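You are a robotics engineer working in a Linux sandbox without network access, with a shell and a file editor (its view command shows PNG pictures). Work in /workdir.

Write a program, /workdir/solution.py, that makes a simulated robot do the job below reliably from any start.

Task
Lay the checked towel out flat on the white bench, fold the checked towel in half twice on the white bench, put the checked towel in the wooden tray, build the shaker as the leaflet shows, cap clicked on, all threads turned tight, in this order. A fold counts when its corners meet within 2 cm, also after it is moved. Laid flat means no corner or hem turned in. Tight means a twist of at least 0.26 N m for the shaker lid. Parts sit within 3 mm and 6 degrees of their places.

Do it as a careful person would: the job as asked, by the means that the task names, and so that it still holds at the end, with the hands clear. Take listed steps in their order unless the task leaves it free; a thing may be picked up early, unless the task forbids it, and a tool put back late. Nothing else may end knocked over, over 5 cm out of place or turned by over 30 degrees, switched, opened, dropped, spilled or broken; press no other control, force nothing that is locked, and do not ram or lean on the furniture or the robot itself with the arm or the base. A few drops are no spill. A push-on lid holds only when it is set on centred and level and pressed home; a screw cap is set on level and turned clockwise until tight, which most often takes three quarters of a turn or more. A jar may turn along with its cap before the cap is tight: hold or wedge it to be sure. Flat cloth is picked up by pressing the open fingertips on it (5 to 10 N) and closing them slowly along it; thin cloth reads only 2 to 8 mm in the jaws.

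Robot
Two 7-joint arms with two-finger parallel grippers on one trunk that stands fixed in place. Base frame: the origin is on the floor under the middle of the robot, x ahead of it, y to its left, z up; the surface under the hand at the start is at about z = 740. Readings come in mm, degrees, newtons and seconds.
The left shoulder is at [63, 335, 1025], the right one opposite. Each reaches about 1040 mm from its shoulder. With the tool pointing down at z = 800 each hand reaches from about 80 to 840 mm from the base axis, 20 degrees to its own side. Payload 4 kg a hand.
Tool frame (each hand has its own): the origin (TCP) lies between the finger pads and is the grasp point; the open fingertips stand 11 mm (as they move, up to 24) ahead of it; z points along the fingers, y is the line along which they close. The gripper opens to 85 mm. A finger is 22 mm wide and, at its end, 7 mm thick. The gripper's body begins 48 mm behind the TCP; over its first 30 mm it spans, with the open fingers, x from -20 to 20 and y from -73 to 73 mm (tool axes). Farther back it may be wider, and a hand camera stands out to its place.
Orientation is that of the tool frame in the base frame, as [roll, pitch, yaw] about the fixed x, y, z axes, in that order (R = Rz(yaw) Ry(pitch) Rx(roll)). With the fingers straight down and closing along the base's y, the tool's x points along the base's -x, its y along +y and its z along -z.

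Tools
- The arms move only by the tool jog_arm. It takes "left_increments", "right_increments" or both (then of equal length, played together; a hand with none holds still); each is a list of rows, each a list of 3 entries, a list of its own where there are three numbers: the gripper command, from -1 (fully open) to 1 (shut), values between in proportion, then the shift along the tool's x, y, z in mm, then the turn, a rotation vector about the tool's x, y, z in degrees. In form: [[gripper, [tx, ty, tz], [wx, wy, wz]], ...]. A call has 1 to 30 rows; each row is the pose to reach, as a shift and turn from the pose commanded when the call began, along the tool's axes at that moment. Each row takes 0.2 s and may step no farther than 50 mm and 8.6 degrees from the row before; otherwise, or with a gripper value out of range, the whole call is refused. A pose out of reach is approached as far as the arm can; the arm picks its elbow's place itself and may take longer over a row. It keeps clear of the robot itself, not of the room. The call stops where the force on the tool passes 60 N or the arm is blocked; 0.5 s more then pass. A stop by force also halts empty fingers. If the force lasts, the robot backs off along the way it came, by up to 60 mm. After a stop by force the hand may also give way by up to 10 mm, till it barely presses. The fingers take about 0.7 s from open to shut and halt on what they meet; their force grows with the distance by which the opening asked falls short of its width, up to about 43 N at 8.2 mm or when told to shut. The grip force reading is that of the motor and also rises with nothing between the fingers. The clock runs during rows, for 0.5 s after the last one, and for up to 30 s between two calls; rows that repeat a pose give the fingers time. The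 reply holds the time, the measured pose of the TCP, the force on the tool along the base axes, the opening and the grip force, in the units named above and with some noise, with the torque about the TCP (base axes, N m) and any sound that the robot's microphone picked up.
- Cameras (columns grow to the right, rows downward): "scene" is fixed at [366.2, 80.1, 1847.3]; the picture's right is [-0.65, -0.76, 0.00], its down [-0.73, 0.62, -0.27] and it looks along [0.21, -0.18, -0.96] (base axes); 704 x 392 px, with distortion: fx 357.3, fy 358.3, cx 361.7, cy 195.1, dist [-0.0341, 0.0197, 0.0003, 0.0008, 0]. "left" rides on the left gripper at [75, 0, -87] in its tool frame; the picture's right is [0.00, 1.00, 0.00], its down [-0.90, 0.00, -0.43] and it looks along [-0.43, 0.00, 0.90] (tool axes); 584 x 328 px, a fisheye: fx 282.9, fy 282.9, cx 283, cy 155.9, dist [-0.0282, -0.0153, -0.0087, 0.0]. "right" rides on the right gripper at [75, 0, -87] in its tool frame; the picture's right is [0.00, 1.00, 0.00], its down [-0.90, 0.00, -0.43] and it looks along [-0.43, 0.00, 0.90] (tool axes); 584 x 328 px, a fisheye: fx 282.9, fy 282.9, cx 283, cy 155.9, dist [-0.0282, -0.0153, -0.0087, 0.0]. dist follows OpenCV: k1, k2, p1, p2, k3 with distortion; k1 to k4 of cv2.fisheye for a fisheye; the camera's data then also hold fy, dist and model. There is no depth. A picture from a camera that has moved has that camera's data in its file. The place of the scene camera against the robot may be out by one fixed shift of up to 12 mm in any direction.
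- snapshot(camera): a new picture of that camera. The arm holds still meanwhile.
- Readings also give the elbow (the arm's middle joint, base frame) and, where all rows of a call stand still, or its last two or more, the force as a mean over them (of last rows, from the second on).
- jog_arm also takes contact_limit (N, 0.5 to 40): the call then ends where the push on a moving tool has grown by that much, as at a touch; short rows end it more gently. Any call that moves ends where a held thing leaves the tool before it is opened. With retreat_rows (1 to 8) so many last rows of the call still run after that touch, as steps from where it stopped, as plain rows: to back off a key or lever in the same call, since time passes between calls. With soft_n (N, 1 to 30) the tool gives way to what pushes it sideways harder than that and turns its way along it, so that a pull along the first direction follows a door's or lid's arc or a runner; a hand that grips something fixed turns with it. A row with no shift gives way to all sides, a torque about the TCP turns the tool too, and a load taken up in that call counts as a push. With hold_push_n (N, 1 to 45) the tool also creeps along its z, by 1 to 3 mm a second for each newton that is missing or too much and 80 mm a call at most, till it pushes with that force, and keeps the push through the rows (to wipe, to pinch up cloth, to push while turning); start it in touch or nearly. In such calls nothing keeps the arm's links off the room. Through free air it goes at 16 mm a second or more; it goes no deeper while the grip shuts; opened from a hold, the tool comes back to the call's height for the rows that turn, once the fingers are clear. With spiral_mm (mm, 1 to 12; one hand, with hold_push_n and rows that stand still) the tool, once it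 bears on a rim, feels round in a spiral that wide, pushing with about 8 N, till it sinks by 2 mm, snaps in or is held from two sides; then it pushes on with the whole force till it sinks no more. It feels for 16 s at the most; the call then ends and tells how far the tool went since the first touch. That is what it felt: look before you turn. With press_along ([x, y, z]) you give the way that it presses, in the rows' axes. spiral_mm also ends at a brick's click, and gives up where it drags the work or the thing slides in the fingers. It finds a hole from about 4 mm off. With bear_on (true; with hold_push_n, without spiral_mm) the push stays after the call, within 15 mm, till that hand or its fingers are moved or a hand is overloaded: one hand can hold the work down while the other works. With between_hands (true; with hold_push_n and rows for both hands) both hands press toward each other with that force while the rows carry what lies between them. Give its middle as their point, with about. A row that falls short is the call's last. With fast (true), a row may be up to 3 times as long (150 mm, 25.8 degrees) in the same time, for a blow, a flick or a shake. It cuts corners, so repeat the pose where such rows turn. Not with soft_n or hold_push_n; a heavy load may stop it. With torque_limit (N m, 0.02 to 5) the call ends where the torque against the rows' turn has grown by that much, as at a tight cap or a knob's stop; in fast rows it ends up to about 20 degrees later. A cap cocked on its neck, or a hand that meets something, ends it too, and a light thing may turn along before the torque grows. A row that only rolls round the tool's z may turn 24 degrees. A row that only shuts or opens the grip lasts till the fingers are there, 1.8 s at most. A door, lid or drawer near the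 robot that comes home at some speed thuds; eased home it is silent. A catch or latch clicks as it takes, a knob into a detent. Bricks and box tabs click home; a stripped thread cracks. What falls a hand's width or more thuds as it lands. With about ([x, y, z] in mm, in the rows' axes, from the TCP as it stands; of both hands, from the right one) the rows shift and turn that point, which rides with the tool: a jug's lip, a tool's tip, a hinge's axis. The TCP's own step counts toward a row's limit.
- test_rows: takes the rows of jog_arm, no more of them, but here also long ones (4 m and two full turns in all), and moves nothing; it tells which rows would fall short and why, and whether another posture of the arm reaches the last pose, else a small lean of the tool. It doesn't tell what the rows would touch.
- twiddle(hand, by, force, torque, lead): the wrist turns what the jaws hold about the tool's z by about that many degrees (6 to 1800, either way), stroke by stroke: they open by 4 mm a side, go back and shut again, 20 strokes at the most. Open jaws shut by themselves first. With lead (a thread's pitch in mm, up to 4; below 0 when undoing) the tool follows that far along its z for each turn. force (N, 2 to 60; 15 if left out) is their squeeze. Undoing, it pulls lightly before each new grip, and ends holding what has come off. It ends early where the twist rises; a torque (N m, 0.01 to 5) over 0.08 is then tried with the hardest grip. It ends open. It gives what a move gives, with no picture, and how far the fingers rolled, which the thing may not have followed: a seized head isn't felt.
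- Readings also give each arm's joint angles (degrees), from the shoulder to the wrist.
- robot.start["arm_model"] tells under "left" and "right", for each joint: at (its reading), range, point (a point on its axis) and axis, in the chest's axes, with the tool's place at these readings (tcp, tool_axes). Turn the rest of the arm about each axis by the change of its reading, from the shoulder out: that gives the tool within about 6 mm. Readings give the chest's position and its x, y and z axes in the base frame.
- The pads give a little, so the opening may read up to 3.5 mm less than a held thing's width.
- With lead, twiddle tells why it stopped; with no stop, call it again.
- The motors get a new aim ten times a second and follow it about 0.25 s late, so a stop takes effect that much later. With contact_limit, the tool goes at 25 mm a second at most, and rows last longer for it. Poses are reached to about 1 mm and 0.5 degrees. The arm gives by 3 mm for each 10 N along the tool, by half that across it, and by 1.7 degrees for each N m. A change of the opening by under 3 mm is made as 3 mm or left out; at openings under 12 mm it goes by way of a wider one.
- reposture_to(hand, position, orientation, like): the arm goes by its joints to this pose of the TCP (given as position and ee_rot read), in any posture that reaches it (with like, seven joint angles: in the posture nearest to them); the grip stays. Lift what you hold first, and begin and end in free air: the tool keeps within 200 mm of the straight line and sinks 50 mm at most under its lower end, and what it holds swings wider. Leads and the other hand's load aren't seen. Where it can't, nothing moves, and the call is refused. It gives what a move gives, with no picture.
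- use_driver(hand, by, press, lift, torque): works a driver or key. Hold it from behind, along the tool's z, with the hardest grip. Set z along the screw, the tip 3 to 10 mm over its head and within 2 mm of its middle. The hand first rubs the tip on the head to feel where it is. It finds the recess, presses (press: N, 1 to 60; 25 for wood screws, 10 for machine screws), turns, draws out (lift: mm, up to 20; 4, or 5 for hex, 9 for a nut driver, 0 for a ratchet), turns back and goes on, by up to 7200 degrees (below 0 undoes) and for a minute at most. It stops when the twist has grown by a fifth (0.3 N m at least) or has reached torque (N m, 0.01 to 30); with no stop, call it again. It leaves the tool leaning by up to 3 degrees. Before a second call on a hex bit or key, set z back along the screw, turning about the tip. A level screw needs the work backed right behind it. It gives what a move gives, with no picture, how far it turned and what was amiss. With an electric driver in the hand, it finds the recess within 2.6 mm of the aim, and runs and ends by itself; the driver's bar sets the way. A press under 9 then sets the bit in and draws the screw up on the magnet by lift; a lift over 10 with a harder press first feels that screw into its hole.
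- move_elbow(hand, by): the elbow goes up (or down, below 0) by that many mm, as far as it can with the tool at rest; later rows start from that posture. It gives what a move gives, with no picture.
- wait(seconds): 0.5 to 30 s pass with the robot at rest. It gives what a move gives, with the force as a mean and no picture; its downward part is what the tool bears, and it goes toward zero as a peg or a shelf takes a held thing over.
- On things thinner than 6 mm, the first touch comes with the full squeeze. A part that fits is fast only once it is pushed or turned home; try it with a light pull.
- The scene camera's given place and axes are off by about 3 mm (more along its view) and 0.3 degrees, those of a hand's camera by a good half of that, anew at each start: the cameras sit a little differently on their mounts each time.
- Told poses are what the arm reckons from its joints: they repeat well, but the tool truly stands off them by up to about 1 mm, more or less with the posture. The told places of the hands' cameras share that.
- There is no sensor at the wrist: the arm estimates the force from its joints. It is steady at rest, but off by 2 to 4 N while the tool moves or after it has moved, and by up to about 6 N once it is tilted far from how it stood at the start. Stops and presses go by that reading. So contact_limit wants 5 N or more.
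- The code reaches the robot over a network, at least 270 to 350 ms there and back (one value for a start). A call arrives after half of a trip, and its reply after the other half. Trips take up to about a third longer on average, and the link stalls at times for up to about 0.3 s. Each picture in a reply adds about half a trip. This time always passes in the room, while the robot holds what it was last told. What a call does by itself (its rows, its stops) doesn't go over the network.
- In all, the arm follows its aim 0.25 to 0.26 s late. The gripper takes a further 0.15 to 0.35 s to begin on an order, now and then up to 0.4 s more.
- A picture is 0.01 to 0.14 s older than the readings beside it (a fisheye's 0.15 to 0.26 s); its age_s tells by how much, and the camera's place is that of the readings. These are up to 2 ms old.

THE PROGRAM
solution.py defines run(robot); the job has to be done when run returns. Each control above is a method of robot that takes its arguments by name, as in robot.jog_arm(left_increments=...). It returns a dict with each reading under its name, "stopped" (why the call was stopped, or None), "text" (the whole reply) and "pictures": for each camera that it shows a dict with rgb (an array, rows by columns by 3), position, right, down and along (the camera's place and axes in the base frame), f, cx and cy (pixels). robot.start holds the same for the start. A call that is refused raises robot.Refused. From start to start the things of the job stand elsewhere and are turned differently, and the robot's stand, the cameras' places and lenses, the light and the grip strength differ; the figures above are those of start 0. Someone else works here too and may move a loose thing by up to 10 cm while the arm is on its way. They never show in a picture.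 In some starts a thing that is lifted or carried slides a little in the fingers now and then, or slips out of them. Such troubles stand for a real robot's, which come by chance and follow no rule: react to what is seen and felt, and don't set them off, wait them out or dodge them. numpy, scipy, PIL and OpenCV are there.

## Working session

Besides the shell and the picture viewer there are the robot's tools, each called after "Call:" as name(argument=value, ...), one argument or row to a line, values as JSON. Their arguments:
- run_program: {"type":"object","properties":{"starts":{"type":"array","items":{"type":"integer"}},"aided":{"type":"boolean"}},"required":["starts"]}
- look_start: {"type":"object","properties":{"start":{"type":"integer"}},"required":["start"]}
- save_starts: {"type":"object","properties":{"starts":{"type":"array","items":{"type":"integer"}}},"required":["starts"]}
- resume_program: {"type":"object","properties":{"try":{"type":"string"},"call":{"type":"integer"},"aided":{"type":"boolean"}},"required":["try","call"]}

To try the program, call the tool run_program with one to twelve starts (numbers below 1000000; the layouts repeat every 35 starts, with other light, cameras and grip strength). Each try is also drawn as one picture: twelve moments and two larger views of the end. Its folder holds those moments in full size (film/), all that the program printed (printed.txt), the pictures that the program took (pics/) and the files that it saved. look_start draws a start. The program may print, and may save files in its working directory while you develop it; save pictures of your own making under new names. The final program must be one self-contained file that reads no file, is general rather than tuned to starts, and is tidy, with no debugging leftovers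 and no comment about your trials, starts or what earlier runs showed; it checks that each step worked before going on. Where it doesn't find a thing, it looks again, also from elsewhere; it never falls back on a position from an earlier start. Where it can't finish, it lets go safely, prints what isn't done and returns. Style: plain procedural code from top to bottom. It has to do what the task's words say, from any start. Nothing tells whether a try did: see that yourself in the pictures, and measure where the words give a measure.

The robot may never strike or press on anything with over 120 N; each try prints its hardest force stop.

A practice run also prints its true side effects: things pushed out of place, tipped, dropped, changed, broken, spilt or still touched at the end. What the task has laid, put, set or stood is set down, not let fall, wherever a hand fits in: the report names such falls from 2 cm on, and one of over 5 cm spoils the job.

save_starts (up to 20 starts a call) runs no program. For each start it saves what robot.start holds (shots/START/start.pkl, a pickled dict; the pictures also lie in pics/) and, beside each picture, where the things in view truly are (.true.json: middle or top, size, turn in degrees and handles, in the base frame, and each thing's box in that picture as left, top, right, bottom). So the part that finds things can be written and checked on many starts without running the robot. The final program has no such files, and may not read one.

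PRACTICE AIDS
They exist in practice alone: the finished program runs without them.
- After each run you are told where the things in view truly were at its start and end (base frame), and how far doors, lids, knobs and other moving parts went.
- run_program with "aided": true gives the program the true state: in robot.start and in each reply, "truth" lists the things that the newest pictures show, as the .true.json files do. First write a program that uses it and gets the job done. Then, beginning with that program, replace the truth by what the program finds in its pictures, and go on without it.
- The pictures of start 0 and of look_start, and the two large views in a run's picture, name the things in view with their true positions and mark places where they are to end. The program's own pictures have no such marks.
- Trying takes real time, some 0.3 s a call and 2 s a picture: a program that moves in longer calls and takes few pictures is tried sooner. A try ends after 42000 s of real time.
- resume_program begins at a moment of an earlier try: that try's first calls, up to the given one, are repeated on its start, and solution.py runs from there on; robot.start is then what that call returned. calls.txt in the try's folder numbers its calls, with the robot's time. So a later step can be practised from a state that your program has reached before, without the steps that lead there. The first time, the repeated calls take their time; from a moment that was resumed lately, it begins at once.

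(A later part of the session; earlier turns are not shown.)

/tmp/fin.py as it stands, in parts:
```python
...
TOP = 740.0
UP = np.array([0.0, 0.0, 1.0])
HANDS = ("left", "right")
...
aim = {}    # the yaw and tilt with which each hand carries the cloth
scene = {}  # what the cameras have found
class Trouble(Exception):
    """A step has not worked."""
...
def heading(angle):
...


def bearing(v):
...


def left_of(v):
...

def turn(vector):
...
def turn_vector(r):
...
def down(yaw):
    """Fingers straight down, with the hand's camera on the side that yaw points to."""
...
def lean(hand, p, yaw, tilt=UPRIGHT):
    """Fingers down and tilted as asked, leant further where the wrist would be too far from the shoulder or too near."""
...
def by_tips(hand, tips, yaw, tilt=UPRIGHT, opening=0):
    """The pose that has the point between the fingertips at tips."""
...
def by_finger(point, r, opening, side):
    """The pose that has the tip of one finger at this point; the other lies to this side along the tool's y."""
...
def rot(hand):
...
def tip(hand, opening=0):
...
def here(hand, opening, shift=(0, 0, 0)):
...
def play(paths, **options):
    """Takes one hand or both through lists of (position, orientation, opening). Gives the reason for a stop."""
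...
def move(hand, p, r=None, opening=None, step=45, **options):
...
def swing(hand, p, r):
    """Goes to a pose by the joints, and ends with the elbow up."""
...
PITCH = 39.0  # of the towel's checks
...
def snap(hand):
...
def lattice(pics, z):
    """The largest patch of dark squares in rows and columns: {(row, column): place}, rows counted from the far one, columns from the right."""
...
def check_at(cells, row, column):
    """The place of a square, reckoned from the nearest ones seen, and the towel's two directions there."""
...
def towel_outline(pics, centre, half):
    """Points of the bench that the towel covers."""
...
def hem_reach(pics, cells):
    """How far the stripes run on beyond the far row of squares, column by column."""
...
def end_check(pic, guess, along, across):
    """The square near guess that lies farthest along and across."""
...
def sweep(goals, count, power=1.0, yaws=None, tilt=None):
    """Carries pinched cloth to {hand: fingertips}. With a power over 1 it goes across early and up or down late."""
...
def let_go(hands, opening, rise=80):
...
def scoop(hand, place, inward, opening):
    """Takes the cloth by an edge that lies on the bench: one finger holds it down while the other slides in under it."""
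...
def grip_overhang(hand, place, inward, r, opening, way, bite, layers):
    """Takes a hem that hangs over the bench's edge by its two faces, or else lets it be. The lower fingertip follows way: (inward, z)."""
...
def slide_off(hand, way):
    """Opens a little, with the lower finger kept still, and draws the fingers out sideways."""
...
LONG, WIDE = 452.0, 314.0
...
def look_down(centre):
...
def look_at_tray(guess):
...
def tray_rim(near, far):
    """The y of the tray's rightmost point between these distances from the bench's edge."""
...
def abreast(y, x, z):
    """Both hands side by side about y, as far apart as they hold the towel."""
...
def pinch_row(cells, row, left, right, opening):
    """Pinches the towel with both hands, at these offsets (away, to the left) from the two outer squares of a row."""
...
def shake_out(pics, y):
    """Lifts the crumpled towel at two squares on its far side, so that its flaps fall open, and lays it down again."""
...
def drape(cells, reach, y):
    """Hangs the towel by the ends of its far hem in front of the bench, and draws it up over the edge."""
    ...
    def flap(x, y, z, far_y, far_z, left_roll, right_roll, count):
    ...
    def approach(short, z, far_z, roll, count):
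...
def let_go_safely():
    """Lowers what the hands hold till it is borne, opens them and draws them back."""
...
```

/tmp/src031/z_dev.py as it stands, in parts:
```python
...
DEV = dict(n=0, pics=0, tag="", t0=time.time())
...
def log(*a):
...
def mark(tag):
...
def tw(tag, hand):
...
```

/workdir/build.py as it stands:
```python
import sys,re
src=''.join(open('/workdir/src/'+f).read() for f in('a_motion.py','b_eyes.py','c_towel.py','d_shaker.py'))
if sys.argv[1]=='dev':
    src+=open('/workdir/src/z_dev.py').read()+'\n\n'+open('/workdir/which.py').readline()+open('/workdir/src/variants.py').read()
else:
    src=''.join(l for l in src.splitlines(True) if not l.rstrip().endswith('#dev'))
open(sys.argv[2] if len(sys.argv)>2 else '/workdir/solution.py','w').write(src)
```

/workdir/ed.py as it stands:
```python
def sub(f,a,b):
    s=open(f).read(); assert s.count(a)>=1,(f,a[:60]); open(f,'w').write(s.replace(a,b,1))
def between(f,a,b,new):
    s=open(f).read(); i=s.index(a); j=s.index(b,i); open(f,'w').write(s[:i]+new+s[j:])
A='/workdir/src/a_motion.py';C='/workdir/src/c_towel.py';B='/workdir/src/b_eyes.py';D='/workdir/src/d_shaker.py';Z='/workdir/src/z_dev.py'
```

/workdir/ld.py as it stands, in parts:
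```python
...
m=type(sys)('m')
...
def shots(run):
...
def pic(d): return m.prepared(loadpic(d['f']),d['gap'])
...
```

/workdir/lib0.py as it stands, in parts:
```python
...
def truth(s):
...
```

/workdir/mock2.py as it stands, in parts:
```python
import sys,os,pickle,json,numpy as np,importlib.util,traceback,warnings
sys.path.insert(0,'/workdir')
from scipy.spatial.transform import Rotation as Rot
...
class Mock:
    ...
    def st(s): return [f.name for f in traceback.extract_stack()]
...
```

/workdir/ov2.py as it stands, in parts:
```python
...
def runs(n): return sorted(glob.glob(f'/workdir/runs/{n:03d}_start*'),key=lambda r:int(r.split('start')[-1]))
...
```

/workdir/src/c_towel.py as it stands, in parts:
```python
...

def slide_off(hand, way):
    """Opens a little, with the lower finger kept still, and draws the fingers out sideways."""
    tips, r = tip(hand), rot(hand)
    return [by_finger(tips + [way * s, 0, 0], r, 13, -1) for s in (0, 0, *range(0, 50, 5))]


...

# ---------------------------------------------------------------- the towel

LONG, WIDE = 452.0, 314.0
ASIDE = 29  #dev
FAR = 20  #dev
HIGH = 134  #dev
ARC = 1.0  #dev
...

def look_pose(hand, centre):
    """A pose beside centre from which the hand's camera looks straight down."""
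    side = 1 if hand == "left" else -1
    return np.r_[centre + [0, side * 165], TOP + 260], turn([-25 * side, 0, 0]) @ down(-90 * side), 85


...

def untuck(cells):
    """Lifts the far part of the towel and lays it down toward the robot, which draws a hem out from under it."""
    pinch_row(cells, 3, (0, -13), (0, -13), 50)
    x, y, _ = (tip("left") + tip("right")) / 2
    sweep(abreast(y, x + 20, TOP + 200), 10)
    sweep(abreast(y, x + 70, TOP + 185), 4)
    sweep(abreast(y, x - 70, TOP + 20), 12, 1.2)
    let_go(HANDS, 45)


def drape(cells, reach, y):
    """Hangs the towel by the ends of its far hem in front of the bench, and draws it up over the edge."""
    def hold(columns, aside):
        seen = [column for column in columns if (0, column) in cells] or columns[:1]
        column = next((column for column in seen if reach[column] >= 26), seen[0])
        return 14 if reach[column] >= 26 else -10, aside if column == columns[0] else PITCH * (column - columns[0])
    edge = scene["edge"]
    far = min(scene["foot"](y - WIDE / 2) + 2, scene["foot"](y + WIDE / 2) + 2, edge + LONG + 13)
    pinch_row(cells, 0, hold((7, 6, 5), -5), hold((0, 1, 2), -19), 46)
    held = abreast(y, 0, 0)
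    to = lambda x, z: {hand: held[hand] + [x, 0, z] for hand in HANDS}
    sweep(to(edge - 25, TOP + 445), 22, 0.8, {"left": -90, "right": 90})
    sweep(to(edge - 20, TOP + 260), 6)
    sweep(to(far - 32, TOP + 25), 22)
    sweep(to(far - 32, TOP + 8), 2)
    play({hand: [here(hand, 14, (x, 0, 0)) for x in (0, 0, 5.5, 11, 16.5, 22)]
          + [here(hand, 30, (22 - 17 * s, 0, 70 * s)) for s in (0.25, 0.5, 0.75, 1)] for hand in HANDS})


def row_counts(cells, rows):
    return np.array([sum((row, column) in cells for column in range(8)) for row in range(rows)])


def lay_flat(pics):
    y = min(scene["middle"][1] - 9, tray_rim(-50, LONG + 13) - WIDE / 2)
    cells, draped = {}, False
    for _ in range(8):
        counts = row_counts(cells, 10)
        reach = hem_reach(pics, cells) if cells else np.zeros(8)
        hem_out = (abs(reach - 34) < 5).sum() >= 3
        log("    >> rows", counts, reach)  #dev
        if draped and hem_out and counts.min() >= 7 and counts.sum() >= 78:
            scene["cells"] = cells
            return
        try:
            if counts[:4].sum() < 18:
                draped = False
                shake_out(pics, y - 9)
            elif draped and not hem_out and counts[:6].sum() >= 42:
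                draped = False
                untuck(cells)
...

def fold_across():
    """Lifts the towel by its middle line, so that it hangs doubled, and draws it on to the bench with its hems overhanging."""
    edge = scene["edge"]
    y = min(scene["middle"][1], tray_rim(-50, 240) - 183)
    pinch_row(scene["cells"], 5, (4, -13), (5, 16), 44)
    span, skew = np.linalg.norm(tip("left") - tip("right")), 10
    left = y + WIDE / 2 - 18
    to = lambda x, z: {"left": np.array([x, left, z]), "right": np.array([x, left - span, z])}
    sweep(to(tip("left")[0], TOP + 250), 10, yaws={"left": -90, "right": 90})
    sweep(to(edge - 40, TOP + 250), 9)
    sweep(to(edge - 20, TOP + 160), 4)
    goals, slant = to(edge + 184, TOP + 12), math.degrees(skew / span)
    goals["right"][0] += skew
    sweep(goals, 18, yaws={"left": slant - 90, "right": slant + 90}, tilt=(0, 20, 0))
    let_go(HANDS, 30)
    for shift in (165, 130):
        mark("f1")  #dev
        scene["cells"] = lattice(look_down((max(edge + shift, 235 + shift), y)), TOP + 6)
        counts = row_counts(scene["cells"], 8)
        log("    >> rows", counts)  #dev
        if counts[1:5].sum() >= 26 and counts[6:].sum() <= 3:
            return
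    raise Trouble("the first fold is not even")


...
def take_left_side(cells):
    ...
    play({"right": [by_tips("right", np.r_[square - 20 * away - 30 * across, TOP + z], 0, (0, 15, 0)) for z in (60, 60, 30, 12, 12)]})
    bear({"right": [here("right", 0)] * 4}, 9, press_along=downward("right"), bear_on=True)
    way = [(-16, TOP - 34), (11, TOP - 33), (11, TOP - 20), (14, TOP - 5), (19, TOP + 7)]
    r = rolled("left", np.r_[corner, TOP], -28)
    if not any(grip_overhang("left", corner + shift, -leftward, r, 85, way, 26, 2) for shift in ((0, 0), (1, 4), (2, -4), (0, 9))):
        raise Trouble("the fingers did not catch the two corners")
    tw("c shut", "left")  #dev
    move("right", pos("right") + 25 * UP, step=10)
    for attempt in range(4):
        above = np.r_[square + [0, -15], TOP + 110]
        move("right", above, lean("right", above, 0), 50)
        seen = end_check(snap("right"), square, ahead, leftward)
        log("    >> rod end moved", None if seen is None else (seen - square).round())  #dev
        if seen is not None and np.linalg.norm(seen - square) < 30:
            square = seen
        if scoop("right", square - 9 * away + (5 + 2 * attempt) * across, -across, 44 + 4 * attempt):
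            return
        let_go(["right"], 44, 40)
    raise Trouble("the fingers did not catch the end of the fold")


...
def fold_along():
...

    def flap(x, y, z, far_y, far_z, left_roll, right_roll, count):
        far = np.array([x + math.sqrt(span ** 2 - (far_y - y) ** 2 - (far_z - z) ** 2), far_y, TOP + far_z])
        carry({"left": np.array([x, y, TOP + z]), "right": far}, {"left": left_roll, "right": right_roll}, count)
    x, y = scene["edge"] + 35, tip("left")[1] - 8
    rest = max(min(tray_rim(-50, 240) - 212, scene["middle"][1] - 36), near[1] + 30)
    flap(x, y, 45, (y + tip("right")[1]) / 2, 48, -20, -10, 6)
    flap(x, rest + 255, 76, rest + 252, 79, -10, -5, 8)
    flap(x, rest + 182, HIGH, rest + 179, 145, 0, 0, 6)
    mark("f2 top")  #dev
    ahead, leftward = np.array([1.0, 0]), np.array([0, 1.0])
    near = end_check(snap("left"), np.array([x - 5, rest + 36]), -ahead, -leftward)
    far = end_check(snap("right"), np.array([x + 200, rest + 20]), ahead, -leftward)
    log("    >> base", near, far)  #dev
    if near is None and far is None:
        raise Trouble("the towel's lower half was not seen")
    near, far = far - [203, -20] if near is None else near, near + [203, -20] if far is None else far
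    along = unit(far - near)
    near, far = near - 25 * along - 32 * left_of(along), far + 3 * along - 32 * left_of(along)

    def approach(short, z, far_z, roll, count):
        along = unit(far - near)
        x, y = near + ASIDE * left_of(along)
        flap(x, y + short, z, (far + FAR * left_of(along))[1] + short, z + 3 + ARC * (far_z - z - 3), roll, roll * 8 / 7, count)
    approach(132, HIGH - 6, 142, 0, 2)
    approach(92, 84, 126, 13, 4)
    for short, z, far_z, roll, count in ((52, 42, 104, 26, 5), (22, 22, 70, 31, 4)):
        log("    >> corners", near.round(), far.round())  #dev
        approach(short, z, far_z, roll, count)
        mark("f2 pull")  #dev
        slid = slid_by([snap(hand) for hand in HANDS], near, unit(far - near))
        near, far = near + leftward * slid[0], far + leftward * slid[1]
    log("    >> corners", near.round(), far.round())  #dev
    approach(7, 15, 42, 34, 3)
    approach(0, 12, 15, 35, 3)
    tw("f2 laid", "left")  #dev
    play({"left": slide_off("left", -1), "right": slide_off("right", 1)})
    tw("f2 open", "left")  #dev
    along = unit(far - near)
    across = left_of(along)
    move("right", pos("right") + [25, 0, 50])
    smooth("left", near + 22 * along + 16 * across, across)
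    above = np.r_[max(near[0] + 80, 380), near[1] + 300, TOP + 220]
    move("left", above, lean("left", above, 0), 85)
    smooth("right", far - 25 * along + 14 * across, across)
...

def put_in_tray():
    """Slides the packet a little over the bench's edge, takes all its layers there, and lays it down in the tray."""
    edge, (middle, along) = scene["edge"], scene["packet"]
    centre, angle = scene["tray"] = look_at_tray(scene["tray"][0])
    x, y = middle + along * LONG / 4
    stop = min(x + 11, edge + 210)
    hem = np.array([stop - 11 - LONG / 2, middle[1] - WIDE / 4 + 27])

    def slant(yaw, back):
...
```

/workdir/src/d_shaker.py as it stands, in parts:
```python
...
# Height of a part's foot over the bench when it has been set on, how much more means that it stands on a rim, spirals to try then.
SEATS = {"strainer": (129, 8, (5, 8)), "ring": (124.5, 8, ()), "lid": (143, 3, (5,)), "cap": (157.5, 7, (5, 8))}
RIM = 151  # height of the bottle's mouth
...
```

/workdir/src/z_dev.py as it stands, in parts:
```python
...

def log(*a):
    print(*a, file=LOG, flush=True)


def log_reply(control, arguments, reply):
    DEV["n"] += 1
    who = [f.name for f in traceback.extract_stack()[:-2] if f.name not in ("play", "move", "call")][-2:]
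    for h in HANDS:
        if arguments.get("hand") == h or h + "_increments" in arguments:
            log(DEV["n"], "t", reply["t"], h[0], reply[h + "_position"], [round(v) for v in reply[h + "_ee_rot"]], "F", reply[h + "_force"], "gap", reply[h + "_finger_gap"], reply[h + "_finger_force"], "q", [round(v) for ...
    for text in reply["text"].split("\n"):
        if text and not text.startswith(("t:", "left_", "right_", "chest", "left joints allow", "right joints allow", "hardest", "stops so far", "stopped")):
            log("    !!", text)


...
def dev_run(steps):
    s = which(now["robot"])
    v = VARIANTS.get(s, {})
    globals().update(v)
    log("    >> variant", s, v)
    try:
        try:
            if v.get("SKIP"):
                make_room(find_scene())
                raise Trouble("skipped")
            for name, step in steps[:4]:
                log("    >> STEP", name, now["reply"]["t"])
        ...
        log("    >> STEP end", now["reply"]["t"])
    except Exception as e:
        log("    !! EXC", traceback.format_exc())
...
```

```bash
cd /workdir; rm -rf /tmp/src032; cp -r src /tmp/src032; cat > /tmp/e1.py <<'E'
import sys;sys.path.insert(0,'/workdir')
from ed import *
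between(C,'def slide_off','# ---------------------------------------------------------------- the towel','''def slide_off(hand, way, opening):
    """Opens a little, with the lower finger kept still, draws the fingers out along this way and lifts them."""
    tips, r = tip(hand), rot(hand)
    shifts = [np.multiply(way, s) for s in (0, 0, 0, *range(0, 50, 5))]
    play({hand: [by_finger(tips + shift, r, opening, -1) for shift in shifts + [shifts[-1] + z * UP for z in (15, 50)]]})


''')
between(C,'ASIDE = 29','def look_pose','''ASIDE = 30  #dev
FAR = 20  #dev
FARWAY = (0.15, -0.8, 0.5)  #dev
SCOOP = 2  #dev


''')
between(C,'def untuck','def drape','')
between(C,'def drape','def fold_across','''def drape(cells, reach, y):
    """Hangs the towel by the ends of its far hem in front of the bench, and draws it up over the edge."""
    def hold(columns, aside):
        seen = [column for column in columns if (0, column) in cells] or columns[:1]
        column = next((column for column in seen if reach[column] >= 22), seen[0])
        return 14 if reach[column] >= 22 else -5, aside if column == columns[0] else PITCH * (column - columns[0])
    edge = scene["edge"]
    far = min(scene["foot"](y - WIDE / 2) + 2, scene["foot"](y + WIDE / 2) + 2, edge + LONG + 13)
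    holds = {"left": hold((7, 6, 5), -5), "right": hold((0, 1, 2), -19)}
    pinch_row(cells, 0, holds["left"], holds["right"], 46)
    held = abreast(y, 0, 0)
    to = lambda x, z, way: {hand: held[hand] + [x, 0, z] + way * (holds[hand][0] - 14) for hand in HANDS}
    sweep(to(edge - 25, TOP + 445, UP), 22, 0.8, {"left": -90, "right": 90})
    sweep(to(edge - 20, TOP + 260, UP), 6)
    sweep(to(far - 32, TOP + 25, heading(0)), 22)
    sweep(to(far - 32, TOP + 8, heading(0)), 2)
    play({hand: [here(hand, 14, (x, 0, 0)) for x in (0, 0, 5.5, 11, 16.5, 22)]
          + [here(hand, 30, (22 - 17 * s, 0, 70 * s)) for s in (0.25, 0.5, 0.75, 1)] for hand in HANDS})


def row_counts(cells, rows):
    return np.array([sum((row, column) in cells for column in range(8)) for row in range(rows)])


def lies_flat(cells, reach):
    """All rows of squares show, but for one that hangs over the bench's edge, and the far hem is not turned in."""
    counts = row_counts(cells, 11)
    if counts[:10].min() < 6 or counts[:10].sum() < 77 or np.median(reach) < 11:
        return False
    return counts[10] >= 5 or check_at(cells, 10, 4)[0][0] < scene["edge"] + 20


def lay_flat(pics):
    y = min(scene["middle"][1] + 8, tray_rim(-50, LONG + 13) - WIDE / 2 - 12)
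    cells, reach = {}, None
    for _ in range(7):
        draping = row_counts(cells, 4).sum() >= 18
        try:
            if draping:
                drape(cells, reach, y)
            else:
                shake_out(pics, y - 18)
        except Trouble:
            log("    !! flat step failed")  #dev
            draping = False
            let_go_safely()
        mark("flat" if draping else "l1")  #dev
        pics = look_down((scene["edge"] + (220 if draping else 200), y))
        cells = scene["cells"] = lattice(pics, TOP + 2.5)
        reach = hem_reach(pics, cells) if cells else None
        log("    >> rows", row_counts(cells, 11), reach)  #dev
        if draping and lies_flat(cells, reach):
            return
    raise Trouble("the towel would not lie flat")


''')
sub(C,'y = min(scene["middle"][1], tray_rim(-50, 240) - 183)','y = min(scene["middle"][1] + 8, tray_rim(-50, 240) - 183)')
between(C,'    for attempt in range(4):\n        above = np.r_[square + [0, -15]','        let_go(["right"], 44, 40)','''    for attempt in range(4):
        above = np.r_[square + [-10, -10], TOP + 120]
        move("right", above, lean("right", above, 0), 80)
        mark("rod")  #dev
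        seen = end_check(snap("right"), square, ahead, leftward)
        log("    >> rod end moved", None if seen is None else (seen - square).round())  #dev
        if seen is not None and np.linalg.norm(seen - square) < (28 if attempt else 15):
            square = seen
        if scoop("right", square - SCOOP * away + (5 + attempt) * across, -across, 44):
            return
''')
sub(C,'flap(x, rest + 182, HIGH, rest','flap(x, rest + 182, 134, rest')
sub(C,'x, y = near + ASIDE * left_of(along)','x, y = near + 2 * along + ASIDE * left_of(along)')
sub(C,'z + 3 + ARC * (far_z - z - 3), roll','far_z, roll')
sub(C,'approach(132, HIGH - 6,','approach(132, 128,')
between(C,'    play({"left": slide_off','def put_in_tray','''    slide_off("right", FARWAY, 26)
    tw("f2 far off", "right")  #dev
    slide_off("left", (-1, 0, 0), 13)
    tw("f2 open", "left")  #dev
    above = np.r_[max(near[0] + 80, 380), near[1] + 300, TOP + 220]
    move("left", above, lean("left", above, 0), 85)
    scene["packet"] = look_at_packet((near + far) / 2 + [0, WIDE / 4])


def packet_corner(pic):
    """The near right corner of the twice-folded towel, going by the squares of its top layer, and the direction of its long side."""
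    cells = lattice([pic], TOP + 9)
    rows = np.flatnonzero(row_counts(cells, 8) >= 2)
    log("    >> packet", row_counts(cells, 8))  #dev
    if not 3 <= len(rows) <= 6:
        return None
    square, along, across = check_at(cells, rows[-1], 0)
    return (square - 33 * along, along) if abs(bearing(along)) < 25 else None


def look_at_packet(guess):
    for shift, height in ((25, 230), (-20, 190), (-60, 150)):
        p = np.r_[guess + [shift, 0], TOP + height]
        move("right", p, lean("right", p, 0), 85)
        mark("packet")  #dev
        packet = packet_corner(snap("right"))
        if packet and np.linalg.norm(packet[0] + [LONG / 4, WIDE / 4] - guess) < 55:
            return packet
    raise Trouble("the second fold is not even")


''')
s=open(C).read();i=s.index('def put_in_tray')
open(C,'w').write(s[:i]+'''def take_packet(r, opening):
    """The right hand slides the packet a little over the bench's edge, and the left takes all its layers there."""
    edge, (corner, along) = scene["edge"], scene["packet"]
    x, y = corner + along * LONG / 2 + left_of(along) * (WIDE / 4 - 5)
    hem = np.array([min(corner[0], edge - 27), corner[1] + 24])
    aside, above = np.array([x + 32, y - 170, TOP + 220]), np.r_[hem + [10, 0], TOP + 130]
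    move("right", aside, lean("right", aside, 0), 70)
    swing("left", above, r)
    stop = x + 11 + hem[0] - corner[0]
    push = [(x + 32, z) for z in (90, 60, 25, 8, 2, 2)] + [(s, 2) for s in (*np.linspace(x + 32, stop, 12), stop)]
    play({"right": [by_tips("right", np.array([s, y, TOP + z]), 0, opening=70) for s, z in push]})
    depth = 33 if edge > 260 else 20
    way = [(-9, TOP - depth), (19, TOP - depth + 1), (19, TOP - depth / 2), (19, TOP - 5), (22, TOP + 7)]
    for _ in range(4):
        for _ in range(3):
            mark("t pushed")  #dev
            packet = packet_corner(snap("left"))
            if not packet or np.linalg.norm(packet[0] + [0, 24] - hem) > 50:
                break
            hem[1], short = packet[0][1] + 24, packet[0][0] - hem[0]
            log("    >> short", round(short))  #dev
            if short < 5:
                break
            play({"right": [here("right", 70, (-short * s, 0, 0)) for s in (0.25, 0.5, 0.75, 1, 1)]})
        if grip_overhang("left", hem, np.array([1.0, 0]), r, opening, way, 27, 4):
            tw("t pinched", "left")  #dev
            play({"right": [here("right", 70, shift) for shift in ((6, 0, 8), (8, 0, 50), (40, -200, 190))]})
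            return
        hem[0] -= 2
        move("left", above)
    raise Trouble("the fingers did not catch all the layers")


def put_in_tray():
    """Lifts the packet by its hems and draws it over the tray's far rim down into the tray."""
    centre, angle = scene["tray"] = look_at_tray(scene["tray"][0])
    slope, opening = (np.interp(scene["edge"], (230, 330), ends) for ends in ((30, 42), (85, 72)))
    sideways = np.clip((-200 - scene["packet"][0][1]) / 4.7, 0, 16)

    def slant(yaw, back):
        return turn_vector(turn(heading(yaw + 90) * -back) @ turn(heading(yaw) * -sideways))
    take_packet(turn(slant(0, slope)) @ down(-90), opening)
    aim["left"] = (-90, slant(0, slope))
    sweep({"left": np.r_[tip("left")[:2] + [170, 0], TOP + 290]}, 15, 0.8, tilt=slant(0, 0))
    along = heading(angle)[:2]
    sweep({"left": np.r_[centre + 160 * along, TOP + 290]}, 14, yaws={"left": angle - 90}, tilt=slant(angle, 0))
    tw("t hang", "left")  #dev
    sweep({"left": np.r_[centre + 160 * along, TOP + 255]}, 3)
    sweep({"left": np.r_[centre - 86 * along - 44 * left_of(along), TOP + 15]}, 22, 1.2, tilt=slant(angle, 30))
    tw("t laid", "left")  #dev
    tips, r = tip("left"), rot("left")
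    side = np.sign(r[:2, 1] @ along)
    retreat = [(6, 0, 13), (6, 0, 13), (10, 0, 20), (10, 0, 26), (10, 0, 26)] + [(10 + 4 * k, 7 * k, 26) for k in range(1, 9)]
    play({"left": [by_finger(tips + np.r_[-along * back, z], r, opening, side) for back, z, opening in retreat]})
    for shift in (-25, 30):
        p = np.r_[centre + [0, shift], TOP + 230]
        move("left", p, lean("left", p, -90), 85)
        mark("end")  #dev
        outline = towel_outline([snap("left")], centre, 220)
        log("    >> in tray", None if outline is None else (outline.mean(0) - centre).round())  #dev
        if outline is not None and np.linalg.norm(outline.mean(0) - centre) < 50:
            return
    raise Trouble("the towel does not lie well inside the tray")
''')
sub(D,'"ring": (124.5, 8, ())','"ring": (124.5, 14, ())')
sub(Z,'    DEV["n"] += 1\n    who','    DEV["n"] += 1\n    if reply["t"] > CAP:\n        raise Cap()\n    who')
sub(Z,'def log(*a):','class Cap(BaseException):\n    pass\n\n\ndef log(*a):')
sub(Z,'    except Exception as e:','    except Cap:\n        log("    !! CAP")\n    except Exception as e:')
E
python3 /tmp/e1.py; cat mock2.py | head -70; cat > /tmp/b6.py <<'E'
import sys;sys.path.insert(0,'/workdir')
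from ov2 import *
for n in (30,31,32):
  for r in runs(n):
    S=[d for d in shots(r) if d['tag']=='packet' and d['cam']=='left']
    for d in S[:1]:
      c=np.array(truth(st(r))['linen tray']['top'][:2]);o=m.towel_outline([pic(d)],c,220)
      print(n,st(r),None if o is None else ((o.mean(0)-c).round(),len(o)),end='; ')
E
python3 /tmp/b6.py
```

```text
import sys,os,pickle,json,numpy as np,importlib.util,traceback,warnings
sys.path.insert(0,'/workdir')
from scipy.spatial.transform import Rotation as Rot
from lib0 import loadpic,truth
import ds
from mock import balls,clear,Refused
class Mock:
    Refused=Refused
    def __init__(s,start,m,runs):
        s.m=m;s.start=pickle.load(open(f'/workdir/shots/{start}/start.pkl','rb'));s.r={k:v for k,v in s.start.items() if k not in('pictures','arm_model')}
        s.r['text']='';s.r['stopped']=None;s.I=[d for r in runs for d in ds.items(r)];s.k={}
    def st(s): return [f.name for f in traceback.extract_stack()]
    def where(s): return [f.name+str(f.lineno) for f in traceback.extract_stack()[:-2] if f.name not in('play','move','call','ik','jog_arm')][-3:]
    def ik(s,h):
        p=np.array(s.r[h+'_position']);r=Rot.from_euler('xyz',s.r[h+'_ee_rot'],degrees=True).as_matrix()
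        w=s.m.wrist_span(h,p,r)
        if not 262<w<724: print('  reach?',h,np.round(p),round(w),s.where())
    def jog_arm(s,left_increments=None,right_increments=None,**kw):
        json.dumps([left_increments,right_increments,kw]);s.r['stopped']=None;s.r['text']='';S=s.st()
        if left_increments and right_increments: assert len(left_increments)==len(right_increments)
        cur={h:(np.array(s.r[h+'_position']),Rot.from_euler('xyz',s.r[h+'_ee_rot'],degrees=True)) for h in('left','right')};best=999
        for k in range(len(left_increments or right_increments)):
            B=[]
            for h,rows in(('left',left_increments),('right',right_increments)):
                p,r=cur[h];g=s.r[h+'_finger_gap']
                if rows: p,r,g=p+r.apply(rows[k][1]),r*Rot.from_rotvec(rows[k][2],degrees=True),(1-rows[k][0])*42.5
                B.append(balls(p,r.as_matrix(),g))
            best=min(best,clear(*B))
        if best<25: print('  CLOSE',round(best),s.where())
        for h,rows in(('left',left_increments),('right',right_increments)):
            if not rows: continue
            assert len(rows)<=30
            p,r=cur[h];t0,w0=np.zeros(3),Rot.identity()
            for g,t,w in rows:
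                W=Rot.from_rotvec(w,degrees=True);d=(w0.inv()*W).as_rotvec(degrees=True)
                if np.linalg.norm(t-t0)>50 or np.linalg.norm(d)>8.6: print('  REFUSED',h,np.linalg.norm(t-t0),d,s.where())
                t0,w0=np.array(t),W
            q=p+r.apply(t0)
            if 'sink' in S and 'drop_in' not in S: q[2]+=10 if 'grasp' in S else 6;s.r['stopped']='stopped in row 3 (right hand): the force on the tool changed by as much as was asked'
            if 'click_on' in S and 'hold_push_n' in kw: s.r['text']='heard: snap'
            s.r[h+'_position']=list(q);s.r[h+'_ee_rot']=list((r*w0).as_euler('xyz',degrees=True))
            g=(1-g)*42.5
            if g<1:
                g=3.0 if "put_in_tray" not in S else 4.5
                fr=[f for f,_ in traceback.walk_stack(None) if 'name' in f.f_locals and f.f_locals['name'] in s.m.PARTS]
                if fr: g=s.m.PARTS[fr[0].f_locals['name']][0]
                if 'stand_bottle' in S: g=60
            s.r[h+'_finger_gap']=g;s.r[h+'_finger_force']=30;s.ik(h)
        s.r['t']+=0.2*len(left_increments or right_increments)+0.9
        return dict(s.r)
    def reposture_to(s,hand,position,orientation,like=None):
        json.dumps([position,orientation,like]);s.r['stopped']=None
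        s.r['t']+=1+np.abs(np.array(like)-s.r[hand+'_joint angles']).max()/20;s.r[hand+'_joint angles']=like
        e=np.linalg.norm(s.m.tool_pose(hand,like)[0]-position)
        if e>3: print('  ik miss',e,s.where())
        s.r[hand+'_position']=position;s.r[hand+'_ee_rot']=orientation;s.ik(hand);return dict(s.r)
    def move_elbow(s,**k): return dict(s.r)
    def twiddle(s,**k): json.dumps(k);return dict(s.r,text='fingers rolled: 700.0',stopped='the twist at the wrist rose to the torque asked for')
    def snapshot(s,camera):
        s.r['t']+=0.6;tag=s.m.DEV['tag'];I=s.I;S=s.st();d=None
        def at(t,o=0):
            k=[i for i,d in enumerate(I) if d['tag']==t]
            return I[k[0]+o] if k else None
        if 'look_at_tray' in S: d=at('stowed')
        elif tag in('start','l1','flat','f1') and 'look_down' in S: d=at(tag,-1 if camera=='left' else 0)
        elif 'take_left_side' in S and camera=='right': d=at('c shut',1)
        elif tag=='f2 top': d=at(tag,0 if camera=='left' else 1)
        elif tag=='f2 pull': d=at('f2 laid',0 if camera=='left' else 1)
        elif tag=='packet': d=at('f2',1) if camera=='right' else at('stowed')
        elif tag=='survey':
30 9 None; 30 22 None; 31 0 (array([ 1., 21.]), 8696); 31 1 (array([16., -8.]), 8618); 31 9 None; 31 11 (array([ 1., 37.]), 9291); 31 12 (array([10., 10.]), 8229); 31 16 (array([-6., 32.]), 8775); 31 17 None; 31 22 (array([-4., 24.]), 8118); 32 9 (array([-3., -1.]), 8608); 32 18 (array([7., 0.]), 8751); 32 21 None; 32 25 (array([-7., 42.]), 8703); 32 30 (array([15., -8.]), 10108); 
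```

```bash
cd /workdir; python3 - <<'E'
import sys;sys.path.insert(0,'/workdir')
from ed import *
sub(C,'''            if short < 5:
                break''','''            if short < 5:
                hem[0] += np.clip(short, -6, 0)
                break''')
E
cat > src/variants.py <<'E'
CAP = 1e9
TOWEL_ONLY = False
V = lambda **k: dict(TOWEL_ONLY=True, CAP=300, **k)
S = dict(SKIP=True, CAP=470)
VARIANTS = {17: V(), 20: V(), 10: V(), 11: V(), 23: V(), 27: V(), 21: V(), 18: V(), 3: S, 13: S, 29: S, 16: S}
E
python3 build.py dev; sed -n 70,200p mock2.py; timeout 500 python3 mock2.py towel runs/029_start20 2>&1 | tail -20; tail -5 log.txt | cut -c1-200
```

```text
        elif tag=='survey':
            A=[d for d in I if d['name']];s.k[tag]=s.k.get(tag,-1)+1;d=A[s.k[tag]%2] if A else None
        elif tag.startswith('close'):
            A=[d for d in I if d['name'] and s.m.SHORT[d['name']]==tag[6:]]
            d=min(A,key=lambda d:np.linalg.norm(loadpic(d['f'])['position'][:2]-[75,0]-s.r['right_position'][:2])) if A else None
        return dict(pictures={camera:loadpic(d['f']) if d else s.start['pictures'][camera]})
if __name__=='__main__':
    runs=[os.path.abspath(r) for r in sys.argv[2:]];st=int(runs[0].split('start')[-1])
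    os.makedirs('/tmp/w',exist_ok=True);os.chdir('/tmp/w');sp=importlib.util.spec_from_file_location('m','/workdir/solution.py');m=importlib.util.module_from_spec(sp);sp.loader.exec_module(m)
    R=Mock(st,m,runs)
    if sys.argv[1]=='towel':
        m.TOWEL_ONLY=True;pp=m.prepared
        def wide(pic,o):
            p=pp(pic,o)
            if 'look_down' in R.st(): p['free']=p['free']|(np.indices(p['free'].shape)[0]<215)
            return p
        m.prepared=wide;m.look_at_tray=lambda g:m.scene['tray']
    else:
        spot=m.spot;m.spot=lambda pic,name,c,*a,**k:(np.array(c),2.) if m.DEV['tag'].startswith('close') and np.linalg.norm(c-m.side_place())<5 else spot(pic,name,c,*a,**k)
        bp=m.bottle_pose;m.bottle_pose=lambda pics,c,*a:(np.r_[c,815],0,0) if np.linalg.norm(c-m.scene['work'])<5 else bp(pics,c,*a)
        def go(steps):
            T=truth(st);o=np.array(T['white bench']['top'][:2]);t=T['linen tray']
            m.scene.update(middle=o-[133,317],edge=o[0]-350,foot=lambda y:o[0]+90+0*y,tray=(np.array(t['top'][:2]),t['yaw']+90))
            R.r['left_position']=[500,250,1000];m.build_shaker()
        m.dev_run=go
    m.run(R);print('ok t',round(R.r['t']))
TROUBLE the towel does not lie well inside the tray
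ok t 234tail: cannot open 'log.txt' for reading: No such file or directory
```

```bash
cd /workdir; cat shl.sh; for r in runs/031_start{24,3,8}; do echo; echo == $r; bash shl.sh $r 2>/dev/null | grep -o ">> seat [a-z]* [0-9.]*\|TRIAL.*True\|TRIAL.*False\|EXC.*\|TROUBLE.*\|SLIPPED [a-z]*" | sed 's/>> seat //' | tr '\n' ';' | cut -c1-900; done
```

```text
#!/bin/bash
# shaker notes of a run
sed -n '/STEP shaker/,$p' $1/log.txt | grep -E '^    (>>|!!)' | grep -v -E '>> seen|fingers rolled|strokes' | sed -E 's/^ +//; s/np.float64//g; s/array//g; s/(\.[0-9])[0-9]+/\1/g; s/ +/ /g; s/^>> //' | cut -c1-${2:-90} | tr '\n' ';'; echo

== runs/031_start24
TRIAL ring [0, 0] True;close lid [ 371.8 -456.4] 2.0;touch lid -10 True 748.2;got lid 58.8;hooked [3.0, 0.7, 9.8];seat lid 891.8 [ 1.1 -0.3];!! the right tool went since the first touch: [6.5, 0.1, -0.4];seat lid 891.2 [ 8. -0.1];TRIAL lid [2, 0] False;close lid [ 644.8 -266.2] 1.9;touch lid 0 True 740.1;got lid 59.9;hooked [1.8, 0.0, 1.5];seat lid 882.0 [1.1 0.2];TRIAL lid [-2, 0] True;hooked [2.5, 1.6, -0.7];seat lid 883.7 [ 0.1 -0.6];TRIAL lid [0, 2] True;hooked [0.2, 3.6, -0.5];seat lid 883.6 [0.3 0.8];TRIAL lid [0, -2] True;hooked [1.9, 2.0, -1.4];seat lid 884.4 [ 0.6 -0.7];TRIAL lid [-2, 2] True;hooked [-1.0, 1.5, -1.3];seat lid 884.3 [-0.3 0.3];TRIAL lid [3, -2] True;

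== runs/031_start3
TRIAL ring [0, 0] True;hooked [-1.5, 2.2, 0.2];seat ring 864.8 [-0.5 0.1];TRIAL ring [2, 0] True;hooked [0.8, 2.1, 0.4];seat ring 865.2 [0.8 0.6];TRIAL ring [-2, 0] True;hooked [-0.1, 0.2, 0.9];seat ring 864.3 [-0.1 -0.1];TRIAL ring [0, 2] True;hooked [-0.4, 3.9, 0.0];seat ring 865.0 [0.3 0.8];TRIAL ring [0, -2] True;hooked [0.3, -0.2, 1.4];seat ring 865.2 [0.4 0.2];TRIAL ring [-2, 2] True;hooked [-2.3, 2.3, 5.4];seat ring 884.3 [-0.6 2. ];TRIAL ring [3, -2] False;

== runs/031_start8
TRIAL ring [0, 0] True;hooked [-0.1, -1.3, -0.1];seat ring 872.6 [-0.6 -0.1];TRIAL ring [2, 0] False;close ring [ 691.5 -191.3] 2.4;touch ring 0 True 740.8;got ring 59.9;hooked [3.3, -1.1, 1.0];seat ring 873.6 [ 1.1 -0.1];TRIAL ring [-2, 0] False;
```

```bash
cd /workdir; timeout 300 python3 mock2.py shaker runs/027_start21 2>&1 | tail -3
```

```text
  CLOSE 17 ['build_shaker1540', 'fit1461', 'rise1262']
  CLOSE 11 ['fit1459', 'screw_on1498', 'jaws214']
ok t 239
```

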